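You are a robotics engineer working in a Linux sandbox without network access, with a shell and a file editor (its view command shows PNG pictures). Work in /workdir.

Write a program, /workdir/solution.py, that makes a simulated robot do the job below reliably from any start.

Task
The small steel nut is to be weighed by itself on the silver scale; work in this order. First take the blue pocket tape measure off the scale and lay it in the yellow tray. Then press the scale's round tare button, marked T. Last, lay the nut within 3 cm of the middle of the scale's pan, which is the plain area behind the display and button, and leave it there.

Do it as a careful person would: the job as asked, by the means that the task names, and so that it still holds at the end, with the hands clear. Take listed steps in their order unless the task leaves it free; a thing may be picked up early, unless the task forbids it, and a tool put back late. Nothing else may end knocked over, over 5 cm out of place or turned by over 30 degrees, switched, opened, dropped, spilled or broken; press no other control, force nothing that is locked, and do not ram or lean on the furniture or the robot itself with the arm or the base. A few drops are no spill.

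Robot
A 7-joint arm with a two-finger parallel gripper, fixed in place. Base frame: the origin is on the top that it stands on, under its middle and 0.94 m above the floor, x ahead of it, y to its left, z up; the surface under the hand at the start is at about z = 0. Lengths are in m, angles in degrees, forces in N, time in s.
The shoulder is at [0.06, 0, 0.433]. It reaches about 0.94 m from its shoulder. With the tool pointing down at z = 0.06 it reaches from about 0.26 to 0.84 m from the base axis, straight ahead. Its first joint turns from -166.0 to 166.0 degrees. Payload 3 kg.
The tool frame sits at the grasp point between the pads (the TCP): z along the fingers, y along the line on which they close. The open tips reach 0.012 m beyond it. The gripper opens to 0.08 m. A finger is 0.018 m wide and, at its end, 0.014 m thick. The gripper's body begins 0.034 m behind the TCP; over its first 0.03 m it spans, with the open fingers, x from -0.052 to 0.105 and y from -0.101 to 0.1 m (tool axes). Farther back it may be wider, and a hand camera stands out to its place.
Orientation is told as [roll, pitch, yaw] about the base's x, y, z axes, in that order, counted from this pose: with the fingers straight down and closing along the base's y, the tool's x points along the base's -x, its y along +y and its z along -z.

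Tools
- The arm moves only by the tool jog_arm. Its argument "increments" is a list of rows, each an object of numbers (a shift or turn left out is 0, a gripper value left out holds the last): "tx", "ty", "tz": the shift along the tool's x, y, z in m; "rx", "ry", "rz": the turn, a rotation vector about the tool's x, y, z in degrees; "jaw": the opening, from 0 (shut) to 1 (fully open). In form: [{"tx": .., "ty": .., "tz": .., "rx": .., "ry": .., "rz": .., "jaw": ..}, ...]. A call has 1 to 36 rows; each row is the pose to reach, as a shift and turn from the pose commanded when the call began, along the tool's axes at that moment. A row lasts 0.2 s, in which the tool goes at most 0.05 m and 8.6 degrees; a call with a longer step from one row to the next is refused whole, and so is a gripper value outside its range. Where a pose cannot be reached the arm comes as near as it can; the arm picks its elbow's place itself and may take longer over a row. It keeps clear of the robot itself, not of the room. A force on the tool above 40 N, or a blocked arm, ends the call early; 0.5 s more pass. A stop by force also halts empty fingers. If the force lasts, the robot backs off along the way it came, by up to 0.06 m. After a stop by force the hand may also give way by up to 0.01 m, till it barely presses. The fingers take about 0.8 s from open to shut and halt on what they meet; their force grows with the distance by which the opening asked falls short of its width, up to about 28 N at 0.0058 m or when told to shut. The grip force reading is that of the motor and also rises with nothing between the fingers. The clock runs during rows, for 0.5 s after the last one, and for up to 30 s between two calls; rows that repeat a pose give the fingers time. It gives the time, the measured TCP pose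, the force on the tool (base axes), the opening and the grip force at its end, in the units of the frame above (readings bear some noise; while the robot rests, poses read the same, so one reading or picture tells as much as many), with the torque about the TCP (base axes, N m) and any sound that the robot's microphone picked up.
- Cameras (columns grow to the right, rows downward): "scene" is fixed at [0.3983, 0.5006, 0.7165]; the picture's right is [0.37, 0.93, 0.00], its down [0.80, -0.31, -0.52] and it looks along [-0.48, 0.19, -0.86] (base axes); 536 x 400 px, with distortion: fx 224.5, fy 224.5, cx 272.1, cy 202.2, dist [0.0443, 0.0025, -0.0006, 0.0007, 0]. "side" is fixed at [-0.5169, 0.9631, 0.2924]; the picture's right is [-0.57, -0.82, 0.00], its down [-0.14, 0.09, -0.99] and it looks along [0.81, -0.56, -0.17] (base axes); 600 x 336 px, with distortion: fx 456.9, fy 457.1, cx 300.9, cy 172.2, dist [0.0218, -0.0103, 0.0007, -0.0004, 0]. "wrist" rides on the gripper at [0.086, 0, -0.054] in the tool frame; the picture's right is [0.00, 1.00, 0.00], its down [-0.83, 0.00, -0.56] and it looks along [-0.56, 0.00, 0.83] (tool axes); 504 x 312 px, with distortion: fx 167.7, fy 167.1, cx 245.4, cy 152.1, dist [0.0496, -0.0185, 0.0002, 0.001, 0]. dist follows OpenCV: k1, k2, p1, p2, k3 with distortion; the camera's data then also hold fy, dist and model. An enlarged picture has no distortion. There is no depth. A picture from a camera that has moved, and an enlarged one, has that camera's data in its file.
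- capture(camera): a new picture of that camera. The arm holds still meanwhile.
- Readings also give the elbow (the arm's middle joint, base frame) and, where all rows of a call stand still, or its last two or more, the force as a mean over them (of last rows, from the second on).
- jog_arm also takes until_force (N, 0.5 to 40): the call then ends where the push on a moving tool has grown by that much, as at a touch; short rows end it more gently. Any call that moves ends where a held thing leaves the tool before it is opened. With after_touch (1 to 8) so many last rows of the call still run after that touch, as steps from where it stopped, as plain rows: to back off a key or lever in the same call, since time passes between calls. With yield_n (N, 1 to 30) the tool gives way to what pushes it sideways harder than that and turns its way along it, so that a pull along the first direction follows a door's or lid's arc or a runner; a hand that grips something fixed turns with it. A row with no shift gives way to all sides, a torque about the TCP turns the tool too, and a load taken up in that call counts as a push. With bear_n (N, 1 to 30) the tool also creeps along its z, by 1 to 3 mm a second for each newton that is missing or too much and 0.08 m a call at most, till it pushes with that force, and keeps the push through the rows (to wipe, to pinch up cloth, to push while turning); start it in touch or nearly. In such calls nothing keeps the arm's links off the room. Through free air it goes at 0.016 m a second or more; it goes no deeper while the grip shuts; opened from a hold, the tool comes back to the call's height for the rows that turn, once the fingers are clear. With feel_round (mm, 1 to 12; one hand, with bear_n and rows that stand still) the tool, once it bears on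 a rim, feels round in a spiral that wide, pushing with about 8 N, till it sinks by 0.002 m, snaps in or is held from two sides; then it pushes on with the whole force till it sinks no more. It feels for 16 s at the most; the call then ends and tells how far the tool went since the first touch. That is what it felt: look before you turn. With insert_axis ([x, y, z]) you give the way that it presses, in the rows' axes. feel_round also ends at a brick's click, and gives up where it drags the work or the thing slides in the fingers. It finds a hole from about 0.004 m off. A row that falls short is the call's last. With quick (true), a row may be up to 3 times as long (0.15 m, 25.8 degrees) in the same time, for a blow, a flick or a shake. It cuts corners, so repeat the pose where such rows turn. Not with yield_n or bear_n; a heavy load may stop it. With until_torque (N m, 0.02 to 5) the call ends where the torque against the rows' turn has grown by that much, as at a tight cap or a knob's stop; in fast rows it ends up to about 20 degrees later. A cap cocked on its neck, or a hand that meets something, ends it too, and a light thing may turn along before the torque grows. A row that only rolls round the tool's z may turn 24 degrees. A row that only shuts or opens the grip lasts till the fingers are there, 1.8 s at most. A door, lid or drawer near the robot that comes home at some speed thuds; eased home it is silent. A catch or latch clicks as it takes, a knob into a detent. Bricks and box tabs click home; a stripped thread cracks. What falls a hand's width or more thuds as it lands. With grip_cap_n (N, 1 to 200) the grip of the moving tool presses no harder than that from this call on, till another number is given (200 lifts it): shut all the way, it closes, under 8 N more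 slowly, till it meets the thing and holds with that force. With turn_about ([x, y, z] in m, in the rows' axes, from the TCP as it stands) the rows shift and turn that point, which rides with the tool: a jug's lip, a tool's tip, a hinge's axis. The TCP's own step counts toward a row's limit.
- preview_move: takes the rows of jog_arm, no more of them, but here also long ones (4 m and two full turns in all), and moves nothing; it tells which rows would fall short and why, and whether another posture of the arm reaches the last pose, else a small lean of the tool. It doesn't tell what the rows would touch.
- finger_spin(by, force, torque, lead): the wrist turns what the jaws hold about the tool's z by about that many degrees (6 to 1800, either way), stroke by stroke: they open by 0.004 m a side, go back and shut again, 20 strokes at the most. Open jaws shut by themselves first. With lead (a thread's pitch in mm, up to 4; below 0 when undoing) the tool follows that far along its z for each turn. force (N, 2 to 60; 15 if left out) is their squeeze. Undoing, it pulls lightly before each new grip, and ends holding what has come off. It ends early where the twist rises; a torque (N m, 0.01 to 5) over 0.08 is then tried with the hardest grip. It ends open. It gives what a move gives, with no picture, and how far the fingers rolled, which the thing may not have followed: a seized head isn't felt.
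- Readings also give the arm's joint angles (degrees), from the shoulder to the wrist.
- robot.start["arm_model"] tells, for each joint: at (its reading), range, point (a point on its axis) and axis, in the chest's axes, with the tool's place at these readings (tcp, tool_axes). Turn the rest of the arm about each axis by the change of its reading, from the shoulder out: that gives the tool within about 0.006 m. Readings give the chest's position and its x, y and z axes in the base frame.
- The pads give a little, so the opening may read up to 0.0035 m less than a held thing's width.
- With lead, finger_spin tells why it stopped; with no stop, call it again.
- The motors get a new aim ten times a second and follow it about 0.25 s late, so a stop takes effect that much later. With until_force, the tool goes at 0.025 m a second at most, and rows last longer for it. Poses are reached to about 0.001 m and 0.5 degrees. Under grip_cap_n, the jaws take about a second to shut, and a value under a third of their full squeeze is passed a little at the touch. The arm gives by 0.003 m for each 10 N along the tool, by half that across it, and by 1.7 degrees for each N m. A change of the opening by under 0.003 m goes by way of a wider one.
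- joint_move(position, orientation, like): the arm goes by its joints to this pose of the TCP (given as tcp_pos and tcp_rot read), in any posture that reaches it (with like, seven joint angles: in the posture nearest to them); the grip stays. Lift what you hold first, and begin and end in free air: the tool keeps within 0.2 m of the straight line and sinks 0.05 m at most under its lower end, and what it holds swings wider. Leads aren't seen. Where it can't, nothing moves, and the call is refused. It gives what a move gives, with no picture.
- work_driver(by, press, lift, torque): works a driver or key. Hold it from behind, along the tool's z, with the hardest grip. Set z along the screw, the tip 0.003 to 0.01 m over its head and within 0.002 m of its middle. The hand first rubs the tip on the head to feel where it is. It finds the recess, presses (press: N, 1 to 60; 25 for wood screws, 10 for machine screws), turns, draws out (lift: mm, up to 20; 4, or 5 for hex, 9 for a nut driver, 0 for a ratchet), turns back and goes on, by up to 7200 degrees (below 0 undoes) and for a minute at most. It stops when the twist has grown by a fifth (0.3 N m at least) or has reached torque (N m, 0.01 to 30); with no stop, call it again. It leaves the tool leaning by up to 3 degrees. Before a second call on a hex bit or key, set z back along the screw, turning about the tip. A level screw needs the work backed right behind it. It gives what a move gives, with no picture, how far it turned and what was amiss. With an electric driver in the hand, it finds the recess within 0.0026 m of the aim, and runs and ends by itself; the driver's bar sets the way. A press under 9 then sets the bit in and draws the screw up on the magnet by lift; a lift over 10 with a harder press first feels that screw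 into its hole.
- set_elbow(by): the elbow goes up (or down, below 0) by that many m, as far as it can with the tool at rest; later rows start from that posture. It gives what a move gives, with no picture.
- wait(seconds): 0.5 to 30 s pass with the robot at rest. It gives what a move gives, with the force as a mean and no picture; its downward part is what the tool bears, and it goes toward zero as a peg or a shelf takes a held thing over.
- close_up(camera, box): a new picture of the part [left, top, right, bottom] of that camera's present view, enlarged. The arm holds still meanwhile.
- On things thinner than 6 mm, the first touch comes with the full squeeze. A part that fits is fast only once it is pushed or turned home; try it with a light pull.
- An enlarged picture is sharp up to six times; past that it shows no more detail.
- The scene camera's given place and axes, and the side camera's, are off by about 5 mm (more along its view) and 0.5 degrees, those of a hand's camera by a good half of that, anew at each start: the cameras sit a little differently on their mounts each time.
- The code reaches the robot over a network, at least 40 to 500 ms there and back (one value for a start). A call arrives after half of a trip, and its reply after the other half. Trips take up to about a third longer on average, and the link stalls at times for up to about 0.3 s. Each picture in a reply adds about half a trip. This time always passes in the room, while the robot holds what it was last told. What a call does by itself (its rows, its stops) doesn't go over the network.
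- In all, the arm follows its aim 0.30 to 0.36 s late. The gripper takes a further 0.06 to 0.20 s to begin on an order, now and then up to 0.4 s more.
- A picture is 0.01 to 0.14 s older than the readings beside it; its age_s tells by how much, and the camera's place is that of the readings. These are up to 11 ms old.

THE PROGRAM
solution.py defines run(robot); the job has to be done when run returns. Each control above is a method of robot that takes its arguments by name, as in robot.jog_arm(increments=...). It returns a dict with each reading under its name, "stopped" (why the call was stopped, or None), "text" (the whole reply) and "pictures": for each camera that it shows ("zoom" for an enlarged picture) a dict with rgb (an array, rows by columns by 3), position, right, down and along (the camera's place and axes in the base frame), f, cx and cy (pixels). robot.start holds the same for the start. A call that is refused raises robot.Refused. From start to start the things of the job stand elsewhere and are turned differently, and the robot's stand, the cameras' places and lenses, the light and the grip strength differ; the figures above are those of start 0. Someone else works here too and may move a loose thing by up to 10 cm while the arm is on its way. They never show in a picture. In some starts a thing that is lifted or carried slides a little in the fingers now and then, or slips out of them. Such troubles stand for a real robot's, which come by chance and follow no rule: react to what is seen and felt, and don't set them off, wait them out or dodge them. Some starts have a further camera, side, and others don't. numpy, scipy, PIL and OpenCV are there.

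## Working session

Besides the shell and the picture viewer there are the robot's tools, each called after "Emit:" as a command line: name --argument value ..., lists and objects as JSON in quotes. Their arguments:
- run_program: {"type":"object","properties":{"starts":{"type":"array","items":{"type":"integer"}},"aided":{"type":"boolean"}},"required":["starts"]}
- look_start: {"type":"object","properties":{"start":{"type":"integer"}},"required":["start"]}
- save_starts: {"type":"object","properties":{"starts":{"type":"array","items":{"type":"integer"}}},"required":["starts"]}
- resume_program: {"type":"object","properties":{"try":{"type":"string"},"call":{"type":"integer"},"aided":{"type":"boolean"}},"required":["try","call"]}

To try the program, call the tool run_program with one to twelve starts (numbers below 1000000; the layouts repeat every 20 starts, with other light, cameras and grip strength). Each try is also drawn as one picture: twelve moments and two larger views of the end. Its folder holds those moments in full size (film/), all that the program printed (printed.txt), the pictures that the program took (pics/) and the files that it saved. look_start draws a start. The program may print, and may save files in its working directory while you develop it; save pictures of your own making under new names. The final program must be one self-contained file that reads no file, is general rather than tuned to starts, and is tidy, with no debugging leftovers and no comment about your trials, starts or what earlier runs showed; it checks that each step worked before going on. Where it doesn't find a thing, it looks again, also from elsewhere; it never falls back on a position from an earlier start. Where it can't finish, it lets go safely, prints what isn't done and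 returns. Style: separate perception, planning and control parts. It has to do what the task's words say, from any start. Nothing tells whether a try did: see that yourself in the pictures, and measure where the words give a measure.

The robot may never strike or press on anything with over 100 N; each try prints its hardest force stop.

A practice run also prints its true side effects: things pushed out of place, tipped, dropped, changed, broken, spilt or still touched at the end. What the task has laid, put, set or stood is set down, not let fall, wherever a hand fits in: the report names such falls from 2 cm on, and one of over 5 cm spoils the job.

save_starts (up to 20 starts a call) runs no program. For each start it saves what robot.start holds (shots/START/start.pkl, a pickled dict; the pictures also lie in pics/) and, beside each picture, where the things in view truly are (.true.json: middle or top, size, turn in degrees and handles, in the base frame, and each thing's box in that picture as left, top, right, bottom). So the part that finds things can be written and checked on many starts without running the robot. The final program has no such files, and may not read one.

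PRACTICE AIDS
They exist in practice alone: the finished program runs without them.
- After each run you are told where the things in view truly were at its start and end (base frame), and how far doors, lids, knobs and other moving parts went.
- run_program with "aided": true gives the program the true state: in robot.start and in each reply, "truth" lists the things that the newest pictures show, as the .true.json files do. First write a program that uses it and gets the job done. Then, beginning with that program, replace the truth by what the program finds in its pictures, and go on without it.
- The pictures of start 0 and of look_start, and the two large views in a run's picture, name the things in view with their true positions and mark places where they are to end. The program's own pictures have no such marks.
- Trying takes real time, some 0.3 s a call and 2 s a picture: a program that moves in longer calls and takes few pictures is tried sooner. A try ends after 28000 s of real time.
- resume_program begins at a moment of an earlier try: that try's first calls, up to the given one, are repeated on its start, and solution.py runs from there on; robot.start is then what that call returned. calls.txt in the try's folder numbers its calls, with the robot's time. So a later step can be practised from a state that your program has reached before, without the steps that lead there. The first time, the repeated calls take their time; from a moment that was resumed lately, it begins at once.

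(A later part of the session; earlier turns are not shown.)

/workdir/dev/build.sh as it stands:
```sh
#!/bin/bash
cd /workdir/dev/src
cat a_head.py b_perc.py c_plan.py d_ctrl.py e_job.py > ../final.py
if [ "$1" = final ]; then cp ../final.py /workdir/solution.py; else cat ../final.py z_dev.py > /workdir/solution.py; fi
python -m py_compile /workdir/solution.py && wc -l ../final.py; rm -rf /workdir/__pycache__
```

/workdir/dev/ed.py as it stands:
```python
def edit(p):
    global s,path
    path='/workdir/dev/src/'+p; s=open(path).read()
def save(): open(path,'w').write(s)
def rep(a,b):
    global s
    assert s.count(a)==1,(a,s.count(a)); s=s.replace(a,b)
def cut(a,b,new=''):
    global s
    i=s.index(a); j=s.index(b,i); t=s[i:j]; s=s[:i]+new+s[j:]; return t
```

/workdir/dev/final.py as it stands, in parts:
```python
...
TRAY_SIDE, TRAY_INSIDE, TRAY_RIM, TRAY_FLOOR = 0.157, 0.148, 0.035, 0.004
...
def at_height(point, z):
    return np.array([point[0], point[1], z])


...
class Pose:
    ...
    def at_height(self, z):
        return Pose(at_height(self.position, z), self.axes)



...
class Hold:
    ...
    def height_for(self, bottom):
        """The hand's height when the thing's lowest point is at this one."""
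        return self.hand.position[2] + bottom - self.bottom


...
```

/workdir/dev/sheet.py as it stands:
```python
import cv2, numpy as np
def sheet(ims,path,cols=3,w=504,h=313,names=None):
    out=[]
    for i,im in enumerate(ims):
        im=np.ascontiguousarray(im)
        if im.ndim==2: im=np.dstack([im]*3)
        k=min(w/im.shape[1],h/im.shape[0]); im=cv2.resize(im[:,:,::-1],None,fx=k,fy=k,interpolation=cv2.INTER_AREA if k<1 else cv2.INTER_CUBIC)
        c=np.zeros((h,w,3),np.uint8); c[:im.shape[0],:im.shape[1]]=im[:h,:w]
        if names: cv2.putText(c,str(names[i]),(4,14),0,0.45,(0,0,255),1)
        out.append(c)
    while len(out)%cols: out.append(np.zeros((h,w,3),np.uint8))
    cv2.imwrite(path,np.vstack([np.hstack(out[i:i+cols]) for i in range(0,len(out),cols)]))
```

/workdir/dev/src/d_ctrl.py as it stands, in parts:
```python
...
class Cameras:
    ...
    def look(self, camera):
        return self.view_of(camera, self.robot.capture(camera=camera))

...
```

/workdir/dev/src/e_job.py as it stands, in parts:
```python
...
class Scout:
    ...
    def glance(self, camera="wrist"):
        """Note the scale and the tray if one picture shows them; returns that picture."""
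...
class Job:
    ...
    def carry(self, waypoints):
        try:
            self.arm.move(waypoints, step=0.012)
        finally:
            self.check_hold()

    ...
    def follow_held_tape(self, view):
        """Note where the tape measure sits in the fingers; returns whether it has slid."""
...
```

```bash
cd /workdir; cat dev/src/e_job.py dev/src/z_dev.py; cat dev/pt.py dev/t14.py
```

```text
# --------------------------------------------------------------------- the job

ATTEMPTS = 8
TAPE, TRAY, SCALE, NUT = "tape measure", "tray", "scale", "nut"
HOVER_HEIGHT = {TAPE: 0.122, TRAY: 0.16, SCALE: 0.125, NUT: 0.09}
CLOSE_UP_SPAN = {TAPE: 0.12, TRAY: 0.3, SCALE: 0.12, NUT: 0.06}


class Scout:
    """Finds things, moving the hand camera where needed, and remembers where it last saw them."""

    def __init__(self, robot, arm):
        self.arm = arm
        self.cameras = Cameras(robot, arm)
        self.seen = {}
        self.focus = arm.pose.position

    def blocks(self, *without):
        makers = {SCALE: lambda pose: [scale_block(pose)], TRAY: tray_walls, TAPE: lambda pose: [tape_block(pose)]}
        return [block for name, make in makers.items() if name in self.seen and name not in without
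                for block in make(self.seen[name])]

    def floors(self):
        makers = {SCALE: scale_block, TRAY: tray_floor}
        return [make(self.seen[name]) for name, make in makers.items() if name in self.seen]

    def floor_under(self, point):
        return max([floor.top for floor in self.floors() if floor.beside(point) < 0], default=0.0)

    def place_of(self, name):
        """The point to look at for a thing seen before."""
        pose = self.seen[name]
        return pose.to_base(BUTTON_MIDDLE * 0.6) if name == SCALE else pose.position

    def guesses(self, name, view):
        if name == NUT:
            return rough_nuts(view, self.focus)
        if name == TAPE:
            return rough_tapes(view)
        pose = (measure_tray if name == TRAY else measure_scale)(view)
        return [pose.position] if pose else []

    def measure(self, name, camera, near):
        """Measure a thing in a close-up of a place, and remember it; None if it is not there."""
        view = self.cameras.look_closely(camera, near, CLOSE_UP_SPAN[name])
        if name in (TAPE, NUT):
            pose = (measure_tape if name == TAPE else measure_nut)(view, near, self.floors())
        else:
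            pose = (measure_tray if name == TRAY else measure_scale)(view)
        if pose:
            self.seen[name] = pose
        return pose

    def glance(self, camera="wrist"):
        """Note the scale and the tray if one picture shows them; returns that picture."""
        view = self.cameras.look(camera)
        for name, pose in ((SCALE, measure_scale(view)), (TRAY, measure_tray(view))):
            if pose and (camera == "wrist" or name not in self.seen
                         or apart(pose.position, self.seen[name].position) > 0.03):
                self.seen[name] = pose
        return view

    def spot(self, name, camera, thoroughly=False):
        """Look for a thing from where the arm is; thoroughly means in enlarged parts round the focus too."""
        places = at_height(self.focus, 0) + np.vstack([np.zeros(3), ring(6, 0.25)]) if thoroughly else []
        views = chain([self.glance(camera)], (self.cameras.look_closely(camera, place, 0.3) for place in places))
        return any(self.measure(name, camera, place) for view in views for place in self.guesses(name, view)[:3])

    def search(self, name):
        """Look for a thing with both cameras, from one lookout after another."""
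        if name in self.seen:
            self.focus = self.seen.pop(name).position
        for swing, gaze in ((0, 0), (25, 60), (25, 0), (0, -50), (-25, 0), (0, 130)):
            with suppress(Mishap):
                self.arm.move(route(self.arm.pose, lookout(self.focus, swing, gaze)))
            if any(self.spot(name, camera, thoroughly=name in (SCALE, NUT)) for camera in ("wrist", "scene")):
                return
        raise GiveUp(f"the {name} is nowhere to be seen")

    def hover(self, name, yaw):
        """Hold the hand over a thing, or as near to that as the arm gets."""
        place = self.place_of(name)
        height = HOVER_HEIGHT[name] + (self.floor_under(place) if name == NUT else 0.0)
        pose = hand(at_radius(at_height(place, height), 0, EASY_REACH), yaw)
        self.arm.move(route(self.arm.pose, pose), tolerance=0.1)

    def locate(self, name, yaw=None):
        """Measure a thing from close above till two looks agree, so that it is known to lie still."""
        for side in np.repeat([0, 50, -50, 100], [4, 3, 3, 3]):
            if name not in self.seen:
                self.search(name)
            before = self.place_of(name)
            self.hover(name, (azimuth(before) if yaw is None else yaw) + side)
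            if self.measure(name, "wrist", before):
                if apart(self.place_of(name), before) < 0.003:
                    self.focus = before
                    return self.seen[name]
            elif not self.spot(name, "wrist"):
                self.search(name)
        raise GiveUp(f"the {name} cannot be measured")

    def still_there(self, name):
        """Whether a look from where the hand is shows a thing at its known place."""
        known, place = self.seen[name], self.place_of(name)
        there = self.measure(name, "wrist", place) and apart(self.place_of(name), place) < 0.006
        self.seen[name] = known
        return there

    def calibrate(self):
        """Find the error of the hand camera's mount: seen from three sides, the tape must lie at one place."""
        for _ in range(3):
            facing = azimuth(self.locate(TAPE).position)
            looks = [(self.arm.pose.axes, self.seen[TAPE])]
            for side in (40, -40):
                self.hover(TAPE, facing + side)
                looks.append((self.arm.pose.axes, self.measure(TAPE, "wrist", self.place_of(TAPE))))
            if all(tape for _, tape in looks):
                error, spread = mount_error([axes for axes, _ in looks], [tape.position for _, tape in looks])
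                if spread < 0.001 and np.linalg.norm(error) < 0.012:
                    self.cameras.mount_error = error
                    self.seen[TAPE] = self.seen[TAPE].shifted(self.arm.pose.axes @ error)
                    return


class Job:
    """The three steps, each repeated till a look shows that it has worked."""

    def __init__(self, robot):
        self.arm = Arm(robot)
        self.scout = Scout(robot, self.arm)
        self.hold = None
        self.steps = [("lay the tape measure in the tray", self.tape_into_tray),
                      ("press the tare button", self.press_tare),
                      ("lay the nut on the middle of the pan", self.nut_onto_pan),
                      ("check that the tape measure is still in the tray", self.tape_into_tray)]

    def work(self):
        self.get_ready()
        while self.steps:
            name, step = self.steps[0]
            for _ in range(ATTEMPTS):
                try:
                    if step():
                        break
                except Mishap as mishap:
                    print(f"Trying again to {name}: {mishap}.")
                    self.let_go()
            else:
                raise GiveUp("too many attempts")
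            self.steps.pop(0)

    def get_ready(self):
        """Bring the arm to a lookout over the work, find the things, and calibrate the hand camera."""
        arm, scout = self.arm, self.scout
        if scout.spot(TAPE, "scene"):
            scout.focus = scout.place_of(TAPE)
        arm.unfold(lookout(scout.focus))
        arm.set_gap(JAW_SPAN)
        if not scout.spot(TAPE, "wrist"):
            scout.search(TAPE)
        scout.focus = scout.place_of(TAPE)
        for name in (SCALE, NUT, TRAY):
            if name not in scout.seen:
                scout.search(name)
        with suppress(Mishap):
            scout.calibrate()

    def first_feasible(self, poses, way_to, what):
        for pose in poses:
            if self.arm.can_pass([*way_to(pose), pose]):
                return pose
        raise Mishap(f"there is no way to {what}")

    def approach(self, name, plan, height):
        """Choose a pose to work on a thing in, and stand above it; the thing is checked from that side."""
        arm, scout = self.arm, self.scout
        for _ in range(4):
            before = scout.seen[name]
            pose = self.first_feasible(plan(before), lambda end: route(arm.pose, end.shifted(height * UP)),
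                                       f"reach the {name}")
            now = scout.locate(name, hand_yaw(pose))
            if apart(now.position, before.position) < 0.005 and abs(wrap(now.yaw - before.yaw, 30)) < 8:
                pose = pose.shifted(at_height(now.position - before.position, 0))
                arm.move([pose.at_height(arm.pose.position[2]), pose.shifted(height * UP)], step=0.015)
                if scout.still_there(name):
                    return pose
                if apart(scout.locate(name, hand_yaw(pose)).position, now.position) < 0.003:
                    arm.move([pose.at_height(arm.pose.position[2]), pose.shifted(height * UP)], step=0.015)
                    return pose
        raise Mishap(f"the {name} keeps moving")

    def grip(self, thing, bottom, widths):
        self.arm.set_gap(0)
        if not widths[0] < self.arm.gap < widths[1]:
            raise Mishap("the fingers did not shut on the thing as they should")
        self.hold = Hold(self.arm.pose, thing, bottom, self.arm.gap)

    def check_hold(self):
        if self.arm.gap < self.hold.width - 0.005:
            self.hold = None
            self.scout.focus = self.arm.pose.position
            raise Mishap("it slipped out of the fingers")

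    def carry(self, waypoints):
        try:
            self.arm.move(waypoints, step=0.012)
        finally:
            self.check_hold()

    def set_down(self, pose, gap):
        """Lower the held thing till it rests where it should, open the fingers and draw back."""
        touched = self.arm.lower(pose, beyond=0.008, force=3)
        self.check_hold()
        if not touched or self.arm.pose.position[2] > pose.position[2] + 0.016:
            self.arm.rise(pose.position[2] + 0.03)
            return False
        self.arm.set_gap(gap)
        self.hold = None
        self.arm.rise(TRAVEL_HEIGHT)
        return True

    def let_go(self):
        """Leave the hand empty, open and clear; what it holds is put back where it was taken from."""
        arm = self.arm
        if self.hold:
            with suppress(Mishap):
                self.carry(carry_route(arm.pose, self.hold.hand, max(arm.pose.position[2], self.hold.hand.position[2])))
        if self.hold:
            arm.lower(arm.pose.at_height(self.hold.height_for(0.0)), beyond=0.005, force=3)
        if arm.gap > 0.005:
            arm.set_gap(arm.gap + 0.012)
        self.hold = None
        arm.rise(TRAVEL_HEIGHT)
        arm.set_gap(JAW_SPAN)

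    def tape_into_tray(self):
        """Returns True if the tape measure lies in the tray; otherwise takes it there."""
        arm, scout = self.arm, self.scout
        arm.set_gap(JAW_SPAN)
        tape = scout.locate(TAPE)
        scout.glance()
        if lies_in(tape, scout.seen[TRAY]):
            return True
        floor = scout.floor_under(tape.position)
        grasp = self.approach(TAPE, lambda pose: tape_grasps(pose, floor, scout.blocks(TAPE)), 0.036)
        if arm.lower(grasp, beyond=0.0, force=5):
            raise Mishap("the fingers met something on the way down")
        tape = scout.seen[TAPE]
        self.grip(tape, tape.to_base(TAPE_CASE)[:, 2].min(), widths=(0.058, 0.077))
        self.carry([arm.pose.at_height(self.hold.height_for(TRAY_RIM + 0.01))])
        scout.glance("scene")
        self.take_tape_to_tray()
        return False

    def take_tape_to_tray(self):
        arm, scout = self.arm, self.scout
        self.follow_held_tape(scout.cameras.look("wrist"))
        for _ in range(6):
            tray, height = scout.seen[TRAY], self.hold.height_for(TRAY_RIM + 0.01)
            placing = self.first_feasible(tape_placings(self.hold, tray, arm.pose),
                                          lambda end: carry_route(arm.pose, end, height), "reach into the tray")
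            self.carry(carry_route(arm.pose, placing, height))
            view = scout.cameras.look("wrist")
            slid = self.follow_held_tape(view)
            if not (now := measure_tray(view, tray)):
                scout.glance("scene")
                continue
            scout.seen[TRAY] = now
            if not slid and apart(now.position, tray.position) < 0.003 and abs(wrap(now.yaw - tray.yaw, 90)) < 3:
                scout.seen[TAPE] = self.hold.carried(placing)
                if self.set_down(placing, TAPE_RELEASE_GAP):
                    return
        raise Mishap("the tape measure could not be set down in the tray")

    def follow_held_tape(self, view):
        """Note where the tape measure sits in the fingers; returns whether it has slid."""
        expected = self.hold.carried(self.arm.pose)
        tape = measure_held_tape(view, expected)
        if tape is None or np.linalg.norm(tape.position - expected.position) < 0.003:
            return False
        self.hold = Hold(self.arm.pose, tape, tape.to_base(TAPE_CASE)[:, 2].min(), self.hold.width)
        return True

    def display_shows_zero(self):
        scale = self.scout.locate(SCALE)
        return display_glyphs(self.scout.cameras.look_closely("wrist", scale.position, 0.07), scale) == 2

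    def press_tare(self):
        """Returns True once the button has clicked and the display shows zero."""
        arm, scout = self.arm, self.scout
        scout.locate(SCALE)
        touch = self.approach(SCALE, button_touches, 0.03)
        arm.set_gap(0)
        arm.move([touch.shifted(0.01 * UP), touch.shifted(0.002 * UP)], step=0.004)
        if not arm.press(force=4):
            raise Mishap("the button did not click")
        self.let_go()
        return self.display_shows_zero()

    def nut_onto_pan(self):
        """Returns True if the nut lies on the middle of the pan; otherwise takes it there."""
        arm, scout = self.arm, self.scout
        arm.set_gap(JAW_SPAN)
        nut = scout.locate(NUT)
        floor = scout.floor_under(nut.position)
        if floor == SCALE_TOP and apart(nut.position, scout.locate(SCALE).to_base(PAN_MIDDLE)) < 0.02:
            return True
        grasp = self.approach(NUT, lambda pose: nut_grasps(pose, floor, scout.blocks()), 0.025)
        arm.set_gap(NUT_GAP)
        if arm.lower(grasp, beyond=0.003, force=3):
            if arm.pose.position[2] > grasp.position[2] + 0.004:
                raise Mishap("the fingers met something on the way down")
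            arm.move([arm.pose.shifted(0.001 * UP)])
        self.grip(scout.seen[NUT], floor, widths=(0.006, 0.021))
        self.take_nut_to_pan()
        return False

    def take_nut_to_pan(self):
        arm, scout = self.arm, self.scout
        for _ in range(4):
            scale = scout.seen[SCALE]
            highest = highest_between(arm.pose.position, scale.to_base(PAN_MIDDLE), scout.blocks())
            height = self.hold.height_for(highest + 0.011)
            placing = self.first_feasible(nut_placings(self.hold, scale),
                                          lambda end: carry_route(arm.pose, end, height), "reach the pan")
            self.carry(carry_route(arm.pose, placing, height))
            scout.glance()
            if apart(scout.seen[SCALE].position, scale.position) < 0.01:
                scout.seen[NUT] = self.hold.carried(placing)
                if self.set_down(placing, NUT_GAP):
                    return
        raise Mishap("the nut could not be set down on the pan")


def run(robot):
    job = Job(robot)
    try:
        job.work()
        print("Done: the tape measure is in the tray, the scale is tared, and the nut lies on its pan.")
    except (GiveUp, Mishap, robot.Refused) as reason:
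        print(f"Stopped: {reason}. Not done: {'; '.join(name for name, _ in job.steps)}.")
    with suppress(robot.Refused):
        job.let_go()
        job.arm.rise(0.2)


# ---- development trailer (not part of the final program)
import pickle as _pk, time as _time, traceback as _tb, builtins as _bi
_run=run
_LOG=open('log.txt','w'); _T={}; _REC=[]; _now=[0]
def _log(*a): _bi.print('%6.1f'%_now[0],*a,file=_LOG,flush=True)
def print(*a): _bi.print('%6.1f'%_now[0],*a); _log('PRINT',*a)
np.set_printoptions(precision=4,suppress=True,linewidth=200)
class _Spy:
    def __init__(s,r): s.r=r; s.start=r.start; s.Refused=r.Refused; s.n=0; s.pics=0; s.pv=0
    def __getattr__(s,name):
        def call(**k):
            s.n+=1
            try: r=getattr(s.r,name)(**k)
            except s.r.Refused as e: _log(s.n,name,'REFUSED',e); raise
            for t in r.get('truth') or []: _T[t['name']]=t
            if 'time_s' in r: _now[0]=r['time_s']
            if 'tcp_pos' in r:
                rows=k.get('increments',[])
                _log(s.n,name,len(rows),{a:b for a,b in k.items() if a not in('increments','like','position','orientation')},rows[0] if len(rows)==1 else '',r['tcp_pos'],r['tcp_rot'],'F',r.get('mean force',r['contact_force']),'gap',r['finger_gap'],r['stopped'] or '','SHORT' if 'out of reach' in r['text'] else '', [l for l in r['text'].split('\n') if 'sound' in l or 'heard' in l] or '')
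                if 'bear_n' in k: _log(r['text'].replace('\n',' | '))
            elif name=='preview_move': s.pv+=1; _log(s.n,name,r['text'][:130].replace('\n',' '))
            else:
                s.pics+=1; _REC.append((s.n,name,k,list(r['pictures'].values())[0],dict(_T))); _log(s.n,name,k)
            return r
        return call
_TN={'measure_tape':('pocket tape measure','centre',180),'measure_held_tape':('pocket tape measure','centre',180),'measure_tray':('yellow to test tray','top',90),'measure_scale':('parts scale pan','top',360),'measure_nut':('nut','centre',60)}
def _wrap(fn):
    f=globals()[fn]
    def g(*a,**k):
        r=f(*a,**k)
        if fn in _TN and r is not None:
            n,key,per=_TN[fn]; t=_T.get(n); p=r.to_base(PAN_MIDDLE) if fn=='measure_scale' else r.position
            _log('     ',fn,p,'yaw %.1f tilt %.1f'%(r.yaw,r.tilt),*(('err',(Pose.level(t[key],t['yaw']).to_local(p)*1000).round(1),round(wrap(r.yaw-t['yaw'],per),1),'truetilt',t.get('tilt')) if t else ()))
        else: _log('     ',fn,r)
        return r
    globals()[fn]=g
for _n in list(_TN)+['mount_error','display_glyphs']: _wrap(_n)
def run(robot):
    t0=_time.time(); spy=_Spy(robot)
    for t in robot.start.get('truth') or []: _T[t['name']]=t
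    try: _run(spy)
    except Exception: _log(_tb.format_exc()); raise
    finally:
        _pk.dump(_REC,open('rec.pkl','wb')); print('calls',spy.n,'pics',spy.pics,'previews',spy.pv,'real %.0f cpu %.0f'%(_time.time()-t0,_time.process_time()))
import sys,pickle,glob,os,json,time,numpy as np
exec(open('/workdir/dev/src/a_head.py').read()+open('/workdir/dev/src/b_perc.py').read())
np.set_printoptions(precision=4,suppress=True,linewidth=170)
from cam import load,truth
from sheet import sheet
STARTS=sorted(int(s) for s in os.listdir('/workdir/shots'))
def logs(pat='01[34]_*'):
    for r in sorted(glob.glob('/workdir/runs/'+pat)):
        yield r.split('start')[-1],{l[0]:l[1:] for l in pickle.load(open(r+'/log.pkl','rb'))}
def recs(pat):
    for r in sorted(glob.glob('/workdir/runs/'+pat+'_*')):
        if os.path.exists(r+'/rec.pkl'):
            for n,name,k,pic,T in pickle.load(open(r+'/rec.pkl','rb')):
                yield r.split('/')[-1].replace('start',''),n,k,pic,T
from pt import *
import re
for r in sorted(sum((glob.glob('/workdir/runs/%s_*'%p) for p in sys.argv[1:]),[])):
    rec={x[0]:x for x in pickle.load(open(r+'/rec.pkl','rb'))}
    out=[];last=None
    for l in open(r+'/log.txt'):
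        m=re.match(r'\s*[\d.]+ (\d+) (\w+) .*?\[([-\d., e]+)\] \[([-\d., e]+)\] F .* gap ([\d.]+)',l)
        if m and m[2]=='jog_arm':
            last=(np.array(eval(m[3])),eval(m[4]),float(m[5]))
            if "'jaw': 0.0" in l: out.append('|grip z%.1f'%(last[0][2]*1000))
            if 'until_force' in l and (0.06<last[2]<0.07 or 0.01<last[2]<0.02): out.append('down z%.1f'%(last[0][2]*1000))
        m=re.match(r'\s*[\d.]+ (\d+) capture \{.camera.: .wrist',l)
        if m and last and (0.06<last[2]<0.07 or 0.01<last[2]<0.02):
            t=rec[int(m[1])][4]['pocket tape measure' if last[2]>0.05 else 'nut']
            d=Pose.level(last[0],last[1][2]).to_local(t['centre'])*1000
            out.append('%s(%.0f %.0f %.0f t%s)'%('T' if last[2]>0.05 else 'N',*d,t.get('tilt')))
    print(r.split('/')[-1],' '.join(out)[:330])
```

```bash
cd /workdir; grep -H measure_held runs/017_*/log.txt runs/018_*/log.txt | sed 's/runs\///; s/\/log.txt//' | cut -c1-170
```

```text
017_start0:  57.0       measure_held_tape [0.3415 0.6764 0.0586] yaw 44.1 tilt 0.3 err [-2.8  3.6 -1.4] -0.9 truetilt 0
017_start0:  66.0       measure_held_tape [0.0526 0.457  0.0595] yaw 43.3 tilt 0.3 err [-4.   4.  -1.5] -1.7 truetilt 0
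017_start0:  68.7       measure_held_tape [0.0445 0.4585 0.0598] yaw 43.7 tilt 0.3 err [-4.2  3.5 -1.2] -1.3 truetilt 0
017_start1:  40.5       measure_held_tape [0.4464 0.6499 0.0518] yaw 44.0 tilt 0.0 err [-8.7  0.4 -8.2] -1.0 truetilt 0
017_start1:  52.3       measure_held_tape [0.2    0.2557 0.0611] yaw 4.1 tilt 0.1 err [-8.2 -1.  -6.9] -0.9 truetilt 0
017_start1:  54.7       measure_held_tape [0.2    0.2569 0.0616] yaw 4.8 tilt 0.2 err [-8.2 -1.2 -7.4] -0.2 truetilt 0
017_start1:  57.1       measure_held_tape [0.2006 0.2567 0.061 ] yaw 4.2 tilt 0.1 err [-8.7 -0.9 -7. ] -0.8 truetilt 0
017_start1:  59.6       measure_held_tape [0.2007 0.2566 0.0609] yaw 4.0 tilt 0.1 err [-8.8 -0.9 -7.1] -1.0 truetilt 0
017_start1:  62.0       measure_held_tape [0.2    0.2566 0.0612] yaw 4.3 tilt 0.3 err [-9.1 -0.8 -6.8] -0.7 truetilt 0
017_start1:  64.5       measure_held_tape [0.2008 0.2563 0.0613] yaw 4.6 tilt 0.1 err [-9.  -1.5 -7.7] -0.4 truetilt 0
017_start1: 102.4       measure_held_tape [0.4458 0.6511 0.0521] yaw 44.6 tilt 0.0 err [-9.1  0.7 -7.9] -1.4 truetilt 0
017_start1: 114.2       measure_held_tape [0.2031 0.256  0.059 ] yaw 85.2 tilt 0.3 err [-11.2   2.4  -9. ] -0.8 truetilt 0
017_start1: 116.2       measure_held_tape [0.1948 0.2604 0.0599] yaw 84.6 tilt 0.3 err [-11.6   2.   -9.1] -1.4 truetilt 0
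017_start1: 127.2       measure_held_tape [0.1952 0.2614 0.0606] yaw 84.8 tilt 0.3 err [-11.6   2.4  -9.4] -1.2 truetilt 0
017_start1: 138.1       measure_held_tape [0.1939 0.2621 0.0595] yaw 84.3 tilt 0.3 err [-11.3   2.1  -9.5] -1.7 truetilt 0
017_start1: 148.8       measure_held_tape [0.196  0.2607 0.0598] yaw 84.8 tilt 0.3 err [-11.9   2.2  -9.2] -1.2 truetilt 0
017_start1: 159.5       measure_held_tape [0.1959 0.2604 0.0595] yaw 84.7 tilt 0.3 err [-11.6   2.1  -9.5] -1.3 truetilt 0
017_start11:  41.4       measure_held_tape [0.7191 0.1888 0.0571] yaw -1.3 tilt 0.0 err [-3.2  3.2 -2.9] -0.3 truetilt 0
017_start11:  52.9       measure_held_tape [0.2154 0.2915 0.057 ] yaw -2.0 tilt 0.0 err [-4.5  3.4 -4. ] -1.0 truetilt 0
017_start11:  54.7       measure_held_tape [0.2131 0.2949 0.0589] yaw -2.0 tilt 0.0 err [-5.2  3.  -4.1] -1.0 truetilt 0
017_start15:  44.8       measure_held_tape [0.375  0.571  0.0592] yaw 43.8 tilt 0.0 err [-2.8  2.8 -0.8] -1.2 truetilt 0
017_start15:  53.1       measure_held_tape [0.0871 0.4589 0.0595] yaw 43.1 tilt 0.0 err [-3.6  2.2 -0.5] -1.9 truetilt 0
017_start15:  55.8       measure_held_tape [0.0803 0.4592 0.0592] yaw 43.4 tilt 0.0 err [-3.2  2.9 -0.8] -1.6 truetilt 0
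017_start153:  47.0       measure_held_tape [0.3721 0.6436 0.0597] yaw 44.1 tilt 0.1 err [-1.2  0.4 -0.3] -0.9 truetilt 0
017_start153:  58.4       measure_held_tape [0.024  0.3598 0.0574] yaw 43.4 tilt 0.1 err [-3.4  0.9 -0.6] -1.6 truetilt 0
017_start153:  60.9       measure_held_tape [0.0129 0.3514 0.0601] yaw 42.5 tilt 0.4 err [-2.4  0.4 -0.9] -2.5 truetilt 0
017_start2:  40.8       measure_held_tape [0.4491 0.6455 0.0542] yaw 42.9 tilt 0.0 err [-8.3  3.1 -5.8] -1.1 truetilt 0
017_start2:  48.4       measure_held_tape [0.1654 0.5494 0.0601] yaw 41.6 tilt 0.0 err [-9.1  2.6 -5.9] -2.4 truetilt 0
017_start2:  50.5       measure_held_tape [0.1582 0.5584 0.0593] yaw 42.6 tilt 0.0 err [-8.3  3.3 -5.7] -1.4 truetilt 0
017_start5:  34.7       measure_held_tape [0.4051 0.6076 0.0637] yaw 43.3 tilt 0.0 err [0.9 1.  1.7] -1.7 truetilt 0
017_start5:  42.4       measure_held_tape [0.1043 0.4201 0.0589] yaw 43.6 tilt 0.0 err [-0.3  0.1  1.9] -1.4 truetilt 0
017_start5:  44.2       measure_held_tape [0.1001 0.413  0.0609] yaw 43.5 tilt 0.0 err [-0.8  0.8  1.9] -1.5 truetilt 0
017_start5:  45.9       measure_held_tape [0.1019 0.4158 0.06  ] yaw 43.1 tilt 0.0 err [-0.5  0.7  2. ] -1.9 truetilt 0
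017_start8:  40.6       measure_held_tape [0.3717 0.7112 0.0602] yaw 42.8 tilt 0.0 err [0.  2.5 0.2] -2.2 truetilt 0
017_start8:  51.1       measure_held_tape [0.1615 0.3447 0.0602] yaw 42.4 tilt 0.0 err [-0.8  2.7  0.2] -2.6 truetilt 0
017_start8:  53.0       measure_held_tape [0.159  0.3422 0.0595] yaw 42.7 tilt 0.0 err [-1.6  2.7  0.5] -2.3 truetilt 0
018_start1:  52.8       measure_held_tape [0.4464 0.6501 0.0533] yaw 44.1 tilt 0.0 err [-8.8  0.3 -7.7] -0.9 truetilt 0
018_start1:  88.0       measure_held_tape [0.3788 0.5527 0.0621] yaw 42.8 tilt 15.7 err [-8.1  0.  -5.9] -2.2 truetilt 17
018_start1:  96.6       measure_held_tape [0.2005 0.2577 0.0631] yaw 5.8 tilt 15.8 err [-8.7 -2.  -5.9] 0.8 truetilt 17
018_start1:  98.7       measure_held_tape [0.1933 0.2579 0.0658] yaw 5.7 tilt 15.8 err [-8.5 -1.1 -6.2] 0.7 truetilt 17
018_start124:  51.3       measure_held_tape [0.406  0.6107 0.0604] yaw 43.7 tilt 0.0 err [-1.9  0.9 -0.6] -1.3 truetilt 0
018_start124:  61.8       measure_held_tape [0.0348 0.4072 0.0588] yaw 43.4 tilt 0.2 err [-2.8 -0.3 -1.2] -1.6 truetilt 0
018_start124:  63.9       measure_held_tape [0.0281 0.3963 0.0591] yaw 43.2 tilt 0.2 err [-3.1 -0.1 -0.9] -1.8 truetilt 0
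018_start14:  42.0       measure_held_tape [0.6687 0.1885 0.0611] yaw -0.9 tilt 0.0 err [-1.7  2.5  1.1] -0.9 truetilt 0
018_start14:  77.8       measure_held_tape [0.5298 0.2137 0.0606] yaw -1.3 tilt 0.0 err [-1.8  2.3  0.6] -1.3 truetilt 0
018_start14: 108.2       measure_held_tape [0.4089 0.232  0.0614] yaw -2.0 tilt 0.0 err [-3.   3.   0.4] -1.0 truetilt 0
018_start14: 114.5       measure_held_tape [0.1746 0.275  0.0589] yaw -2.2 tilt 0.0 err [-3.6  3.  -0.1] -1.2 truetilt 0
018_start14: 116.4       measure_held_tape [0.1765 0.2759 0.0582] yaw -2.1 tilt 0.0 err [-3.6  3.1 -0.8] -1.1 truetilt 0
018_start147:  45.4       measure_held_tape [0.3366 0.608  0.058 ] yaw 43.6 tilt 0.1 err [-1.1  1.1 -3. ] -1.4 truetilt 0
018_start147:  56.5       measure_held_tape [-0.0034  0.3478  0.0563] yaw 43.6 tilt 0.1 err [-3.9  1.3 -3.7] -1.4 truetilt 0
018_start147:  58.8       measure_held_tape [-0.0074  0.349   0.0594] yaw 43.7 tilt 0.1 err [-3.2  1.9 -3.6] -1.3 truetilt 0
018_start18:  43.7       measure_held_tape [0.3729 0.7184 0.0551] yaw 42.5 tilt 0.0 err [-5.1  0.3 -3.9] -1.5 truetilt 0
018_start18:  52.1       measure_held_tape [0.0769 0.5716 0.0591] yaw 42.2 tilt 0.0 err [-6.7  0.1 -4.9] -1.8 truetilt 0
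018_start18:  54.6       measure_held_tape [0.0767 0.5746 0.0587] yaw 42.2 tilt 0.1 err [-7.3  0.7 -5.3] -1.8 truetilt 0
018_start201:  43.9       measure_held_tape [0.4461 0.6413 0.0615] yaw 44.1 tilt 0.0 err [-1.7  4.1  0.5] -0.9 truetilt 0
018_start201:  56.9       measure_held_tape [0.199  0.2551 0.0603] yaw 3.9 tilt 0.2 err [-3.8  3.2  0.3] -1.1 truetilt 0
018_start201:  59.4       measure_held_tape [0.1893 0.2594 0.0595] yaw 3.3 tilt 0.3 err [-4.   3.   0.5] -1.7 truetilt 0
018_start226:  42.4       measure_held_tape [0.4062 0.681  0.0594] yaw 42.0 tilt 0.0 err [-2.3  0.8 -1.6] -2.0 truetilt 0
018_start226:  53.6       measure_held_tape [0.0385 0.4626 0.059 ] yaw 42.1 tilt 0.0 err [-2.9  0.6 -1. ] -1.9 truetilt 0
018_start226:  56.1       measure_held_tape [0.0328 0.4579 0.0591] yaw 42.6 tilt 0.0 err [-2.6 -0.1 -1.9] -1.4 truetilt 0
018_start3:  50.8       measure_held_tape [0.4086 0.6098 0.06  ] yaw 44.3 tilt 0.0 err [-3.8  1.3 -1. ] -0.7 truetilt 0
018_start3:  63.1       measure_held_tape [0.1662 0.292  0.0602] yaw 23.7 tilt 0.1 err [-5.6  0.4 -0.8] -1.3 truetilt 0
018_start3:  66.2       measure_held_tape [0.1569 0.29   0.0603] yaw 23.8 tilt 0.1 err [-5.3  0.2 -0.7] -1.2 truetilt 0
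018_start5:  63.1       measure_held_tape [0.3688 0.6735 0.0619] yaw 42.9 tilt 0.0 err [1.2 1.  1.9] -1.1 truetilt 0
018_start5:  71.0       measure_held_tape [0.1057 0.4208 0.0609] yaw 41.5 tilt 0.1 err [-0.3  0.6  1.9] -2.5 truetilt 0
018_start5:  72.7       measure_held_tape [0.1002 0.4127 0.0601] yaw 42.2 tilt 0.0 err [0.1 0.4 2.1] -1.8 truetilt 0
```

```bash
cd /workdir; cat dev/show.py; ls runs | tail -20; cat runs/018_start14/log.txt | cut -c1-220 | head -120
```

```text
import sys,pickle,glob,numpy as np
sys.path.insert(0,'/workdir/dev')
from sheet import sheet
run='/workdir/runs/%s_start%s'%tuple(sys.argv[1].split(':'))
rec={r[0]:r for r in pickle.load(open(run+'/rec.pkl','rb'))}
ns=[int(a) for a in sys.argv[2].split(',')]
cols=int(sys.argv[3]) if len(sys.argv)>3 else 3
w=int(sys.argv[4]) if len(sys.argv)>4 else 504
sheet([np.asarray(rec[n][3]['rgb']) for n in ns],'/workdir/dev/v/show.png',cols,w,int(w*312/504),[str(n) for n in ns])
016_start7
016_start8
017_start0
017_start1
017_start11
017_start15
017_start153
017_start2
017_start5
017_start8
018_start1
018_start124
018_start14
018_start147
018_start159
018_start18
018_start201
018_start226
018_start3
018_start5
   0.0 1 capture {'camera': 'scene'}
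   0.0       measure_scale None
   0.0       measure_tray [0.172  0.2757 0.    ] yaw 16.9 tilt 0.0 err [-0.8 -7.1 -2. ] -0.1 truetilt None
   0.0 2 close_up {'camera': 'scene', 'box': [91, 197, 181, 263]}
   0.0       measure_tape None
   0.0 3 close_up {'camera': 'scene', 'box': [396, 330, 490, 400]}
   0.0       measure_tape None
   3.2 4 jog_arm 6 {}  [0.4779, 0.082, 0.3605] [0.0, 0.0, -0.1] F [-0.32, -0.18, 0.39] gap 0.0799   
   5.1 5 joint_move 0 {}  [0.413, 0.0687, 0.3601] [0.2, 0.0, 10.9] F [0.3, -0.7, -0.8] gap 0.0799   
   6.1 6 jog_arm 1 {} {'jaw': 1.0} [0.4133, 0.0687, 0.3601] [0.1, 0.0, 10.9] F [-0.02, -0.1, -0.06] gap 0.0799   
   6.1 7 capture {'camera': 'wrist'}
   6.1       measure_scale None
   6.1       measure_tray None
   6.1 8 close_up {'camera': 'wrist', 'box': [226, 154, 310, 206]}
   6.1       measure_tape [0.6698 0.1868 0.0405] yaw 0.9 tilt 1.2 err [-2.8  6.2  6.5] 0.9 truetilt 0
   8.8 9 jog_arm 7 {}  [0.4786, 0.1286, 0.3593] [-0.1, 0.2, 17.0] F [0.15, 0.56, 0.24] gap 0.0799   
   8.8 10 capture {'camera': 'wrist'}
   8.8       measure_scale [0.6747 0.1882 0.018 ] yaw -179.5 tilt 0.0 err [-4.7  3.8  0. ] 0.5 truetilt None
   8.8       measure_tray None
   8.8       measure_scale [0.6747 0.1882 0.018 ] yaw -179.5 tilt 0.0 err [-4.7  3.8  0. ] 0.5 truetilt None
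   8.8 11 close_up {'camera': 'wrist', 'box': [237, 140, 321, 192]}
   8.8       measure_scale [0.6731 0.1899 0.018 ] yaw -179.9 tilt 0.0 err [-3.1  2.1  0. ] 0.1 truetilt None
  10.7 12 jog_arm 3 {}  [0.4783, 0.1286, 0.3604] [-0.1, 0.2, 17.0] F [-0.08, -0.31, 0.01] gap 0.0799   
  10.7 13 capture {'camera': 'wrist'}
  10.7       measure_scale [0.6749 0.1877 0.018 ] yaw -179.6 tilt 0.0 err [-4.9  4.3  0. ] 0.4 truetilt None
  10.7       measure_tray None
  10.7 14 close_up {'camera': 'wrist', 'box': [259, 98, 343, 150]}
  10.7       measure_nut [0.535  0.2978 0.004 ] yaw 0.4 tilt 0.0 err [-5.   2.2  0. ] 0.4 truetilt 0
  15.3 15 jog_arm 15 {}  [0.67, 0.1879, 0.124] [0.0, -0.3, 17.4] F [0.42, -0.09, -0.3] gap 0.0799   
  15.3 16 close_up {'camera': 'wrist', 'box': [146, 81, 346, 206]}
  15.3       measure_tape [0.6761 0.1896 0.033 ] yaw -0.0 tilt 0.0 err [-9.1  3.4 -1. ] -0.0 truetilt 0
  16.9 17 jog_arm 3 {}  [0.6757, 0.1896, 0.1221] [0.0, -0.4, 16.9] F [0.25, 0.06, 0.02] gap 0.0799   
  16.9 18 close_up {'camera': 'wrist', 'box': [150, 81, 344, 201]}
  16.9       measure_tape [0.6762 0.1895 0.033 ] yaw 0.4 tilt 0.0 err [-9.2  3.5 -1. ] 0.4 truetilt 0
  20.0 19 jog_arm 10 {}  [0.6778, 0.1897, 0.1213] [0.1, 0.3, 57.1] F [0.08, -0.01, -0.09] gap 0.0799   
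  20.0 20 close_up {'camera': 'wrist', 'box': [150, 81, 346, 202]}
  20.0       measure_tape [0.6754 0.193  0.033 ] yaw 0.7 tilt 0.0 err [-8.4  0.  -1. ] 0.7 truetilt 0
  24.0 21 jog_arm 15 {}  [0.6745, 0.193, 0.1222] [0.4, 0.2, -23.0] F [0.22, -0.03, 0.23] gap 0.0799   
  24.0 22 close_up {'camera': 'wrist', 'box': [150, 82, 344, 202]}
  24.0       measure_tape [0.6745 0.1864 0.033 ] yaw -0.9 tilt 0.0 err [-7.5  6.6 -1. ] -0.9 truetilt 0
  24.0       mount_error (array([0.0047, 0.0021, 0.    ]), 3.472673981175234e-05)
  25.2 23 jog_arm 1 {} {'jaw': 1.0} [0.6745, 0.193, 0.1222] [0.4, 0.2, -23.0] F [-0.46, -0.22, -0.28] gap 0.0799   
  28.0 24 jog_arm 10 {}  [0.6716, 0.19, 0.1223] [-0.1, 0.0, 17.3] F [-0.17, -0.19, -0.08] gap 0.0799   
  28.0 25 close_up {'camera': 'wrist', 'box': [150, 81, 345, 201]}
  28.0       measure_tape [0.6711 0.1902 0.033 ] yaw 0.3 tilt 0.0 err [-4.1  2.8 -1. ] 0.3 truetilt 0
  28.0 26 capture {'camera': 'wrist'}
  28.0       measure_scale [0.6707 0.1903 0.018 ] yaw -178.5 tilt 0.0 err [-0.7  1.7 -0. ] 1.5 truetilt None
  28.0       measure_tray None
  28.0 27 preview_move every row is in reach
  30.8 28 jog_arm 7 {}  [0.6712, 0.1901, 0.1218] [0.0, 0.0, 0.5] F [0.24, 0.12, -0.07] gap 0.0799   
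  30.8 29 close_up {'camera': 'wrist', 'box': [150, 81, 345, 202]}
  30.8       measure_tape [0.6709 0.1905 0.033 ] yaw -0.5 tilt 0.0 err [-3.9  2.5 -1. ] -0.5 truetilt 0
  33.2 30 jog_arm 7 {}  [0.6704, 0.1907, 0.0721] [0.0, 0.0, 0.0] F [0.17, -0.08, -0.15] gap 0.0799   
  33.2 31 close_up {'camera': 'wrist', 'box': [118, 96, 376, 256]}
  33.2       measure_tape [0.6721 0.1904 0.033 ] yaw 1.0 tilt 0.0 err [-5.1  2.6 -1. ] 1.0 truetilt 0
  38.4 32 jog_arm 21 {'until_force': 5}  [0.6709, 0.1904, 0.0357] [0.0, 0.1, 0.5] F [0.19, -0.06, 0.12] gap 0.0799   
  40.2 33 jog_arm 1 {} {'jaw': 0.0} [0.6709, 0.1904, 0.0358] [0.0, 0.1, 0.5] F [0.26, 0.1, 0.2] gap 0.0651   
  42.0 34 jog_arm 5 {}  [0.6707, 0.1908, 0.0625] [0.0, 0.1, 0.5] F [-0.04, 0.04, -1.07] gap 0.0651   
  42.0 35 capture {'camera': 'scene'}
  42.0       measure_scale None
  42.0       measure_tray [0.172  0.2756 0.    ] yaw 16.9 tilt 0.0 err [-0.7 -7.1 -2. ] -0.1 truetilt None
  42.0 36 capture {'camera': 'wrist'}
  42.0       measure_held_tape [0.6687 0.1885 0.0611] yaw -0.9 tilt 0.0 err [-1.7  2.5  1.1] -0.9 truetilt 0
  42.0 37 preview_move every row is in reach
  47.4 38 jog_arm 36 {}  [0.4789, 0.2244, 0.0612] [0.1, 0.1, 0.5] F [-1.1, 0.5, 0.8] gap 0.0 stopped in row 20: the held thing left the tool; the commanded pose is now the measured one  
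  47.4 PRINT Trying again to lay the tape measure in the tray: it slipped out of the fingers.
  49.3 39 jog_arm 6 {}  [0.479, 0.2234, 0.1247] [0.1, 0.0, 0.4] F [-0.14, -0.13, 0.27] gap 0.0   
  51.1 40 jog_arm 1 {} {'jaw': 1.0} [0.479, 0.2235, 0.1246] [0.1, 0.0, 0.4] F [-0.01, 0.02, 0.02] gap 0.0803   
  52.1 41 jog_arm 1 {} {'jaw': 1.0} [0.479, 0.2235, 0.1246] [0.1, 0.0, 0.4] F [0.19, -0.17, -0.39] gap 0.0803   
  54.6 42 jog_arm 9 {}  [0.6714, 0.1903, 0.1228] [0.1, -0.1, 17.1] F [0.46, 0.08, -0.13] gap 0.0803   
  54.6 43 close_up {'camera': 'wrist', 'box': [150, 80, 344, 201]}
  54.6       measure_tape None
  54.6 44 capture {'camera': 'wrist'}
  54.6       measure_scale [0.67   0.1898 0.018 ] yaw -178.8 tilt 0.0 err [-0.   2.2 -0. ] 1.2 truetilt None
  54.6       measure_tray None
  59.0 45 jog_arm 15 {}  [0.4808, 0.1317, 0.3599] [-0.2, 0.2, 17.3] F [-0.64, -0.43, 0.1] gap 0.0803   
  59.0 46 capture {'camera': 'wrist'}
  59.0       measure_scale [0.6695 0.1883 0.018 ] yaw -179.8 tilt 0.0 err [0.5 3.7 0. ] 0.2 truetilt None
  59.0       measure_tray None
  59.0 47 close_up {'camera': 'wrist', 'box': [231, 90, 315, 142]}
  59.0       measure_tape [0.532  0.2152 0.015 ] yaw 0.1 tilt 0.0 err [-4.   1.8 -1. ] 0.1 truetilt 0
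  62.8 48 jog_arm 12 {}  [0.5309, 0.2149, 0.1223] [0.3, -0.3, 24.6] F [0.42, 0.21, -0.52] gap 0.0803   
  62.8 49 close_up {'camera': 'wrist', 'box': [157, 78, 335, 188]}
  62.8       measure_tape [0.5324 0.2145 0.015 ] yaw -0.4 tilt 0.0 err [-4.4  2.5 -1. ] -0.4 truetilt 0
  62.8 50 capture {'camera': 'wrist'}
  62.8       measure_scale None
  62.8       measure_tray None
  62.8 51 preview_move every row is in reach
  65.7 52 jog_arm 8 {}  [0.5325, 0.2144, 0.1215] [-0.2, -0.1, -0.5] F [0.07, 0.22, 0.08] gap 0.0803   
  65.7 53 close_up {'camera': 'wrist', 'box': [158, 77, 337, 188]}
  65.7       measure_tape [0.5325 0.2146 0.015 ] yaw 0.2 tilt 0.0 err [-4.5  2.4 -1. ] 0.2 truetilt 0
  68.3 54 jog_arm 8 {}  [0.5331, 0.2143, 0.0544] [-0.2, -0.1, -0.5] F [0.21, 0.26, -0.17] gap 0.0803   
  68.3 55 close_up {'camera': 'wrist', 'box': [118, 94, 378, 255]}
  68.3       measure_tape [0.5334 0.2147 0.015 ] yaw 0.9 tilt 0.0 err [-5.4  2.3 -1. ] 0.9 truetilt 0
  73.8 56 jog_arm 22 {'until_force': 5}  [0.5326, 0.2153, 0.0181] [0.2, 0.3, -0.2] F [-0.04, -0.08, -0.01] gap 0.0803   
  75.8 57 jog_arm 1 {} {'jaw': 0.0} [0.5326, 0.2153, 0.0181] [0.3, 0.3, -0.2] F [0.05, 0.19, -0.08] gap 0.0648   
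  77.8 58 jog_arm 6 {}  [0.5324, 0.2159, 0.0625] [0.3, 0.3, -0.2] F [-0.1, -0.13, -0.91] gap 0.0648   
  77.8 59 capture {'camera': 'scene'}
  77.8       measure_scale None
  77.8       measure_tray [0.172  0.2756 0.    ] yaw 16.9 tilt 0.0 err [-0.7 -7.1 -2. ] -0.1 truetilt None
  77.8 60 capture {'camera': 'wrist'}
  77.8       measure_held_tape [0.5298 0.2137 0.0606] yaw -1.3 tilt 0.0 err [-1.8  2.3  0.6] -1.3 truetilt 0
  77.8 61 preview_move every row is in reach
  82.6 62 jog_arm 34 {}  [0.3626, 0.245, 0.0629] [0.3, 0.4, -0.4] F [0.6, 0.5, -0.6] gap 0.0001 stopped in row 18: the held thing left the tool; the commanded pose is now the measured one  
  82.6 PRINT Trying again to lay the tape measure in the tray: it slipped out of the fingers.
  84.5 63 jog_arm 6 {}  [0.3628, 0.2442, 0.1249] [0.3, 0.4, -0.4] F [-0.04, -0.16, 0.34] gap 0.0001   
  86.3 64 jog_arm 1 {} {'jaw': 1.0} [0.3629, 0.2442, 0.1248] [0.3, 0.4, -0.4] F [0.01, -0.05, 0.12] gap 0.0799   
  87.3 65 jog_arm 1 {} {'jaw': 1.0} [0.3629, 0.2442, 0.1248] [0.3, 0.4, -0.4] F [0.1, -0.19, -0.42] gap 0.0799   
  89.8 66 jog_arm 9 {}  [0.5321, 0.2148, 0.1233] [0.0, -0.1, 24.3] F [-0.05, -0.14, -0.18] gap 0.0799   
  89.8 67 close_up {'camera': 'wrist', 'box': [158, 77, 335, 187]}
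  89.8       measure_tape None
  89.8 68 capture {'camera': 'wrist'}
  89.8       measure_scale None
  89.8       measure_tray None
  89.8 69 close_up {'camera': 'wrist', 'box': [192, 0, 494, 187]}
  89.8       measure_tape [0.409  0.2334 0.015 ] yaw -1.2 tilt 0.0 err [-2.   2.6 -1. ] -1.2 truetilt 0
  93.0 70 jog_arm 8 {}  [0.4101, 0.2328, 0.1207] [0.0, 0.0, 33.8] F [0.01, 0.13, -0.37] gap 0.0799   
  93.0 71 close_up {'camera': 'wrist', 'box': [158, 77, 338, 189]}
  93.0       measure_tape [0.4115 0.2336 0.015 ] yaw -0.6 tilt 0.0 err [-4.5  2.4 -1. ] -0.6 truetilt 0
  93.0 72 capture {'camera': 'wrist'}
```

```bash
cd /workdir/dev; cat > /tmp/e1.py <<'EOF'
exec(open('/workdir/dev/ed.py').read())
edit('e_job.py')
rep("""        self.carry([arm.pose.at_height(self.hold.height_for(TRAY_RIM + 0.01))])
        scout.glance("scene")
""","""        self.follow_held_tape(scout.cameras.look("wrist"))
        self.carry([arm.pose.at_height(self.hold.height_for(TRAY_RIM + 0.01))])
        scout.glance("scene")
""")
rep("""        if tape is None or np.linalg.norm(tape.position - expected.position) < 0.003:
            return False
""","""        if True:
            return False
""")
save()
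EOF
python /tmp/e1.py; ./build.sh
```

```text
1212 ../final.py
```

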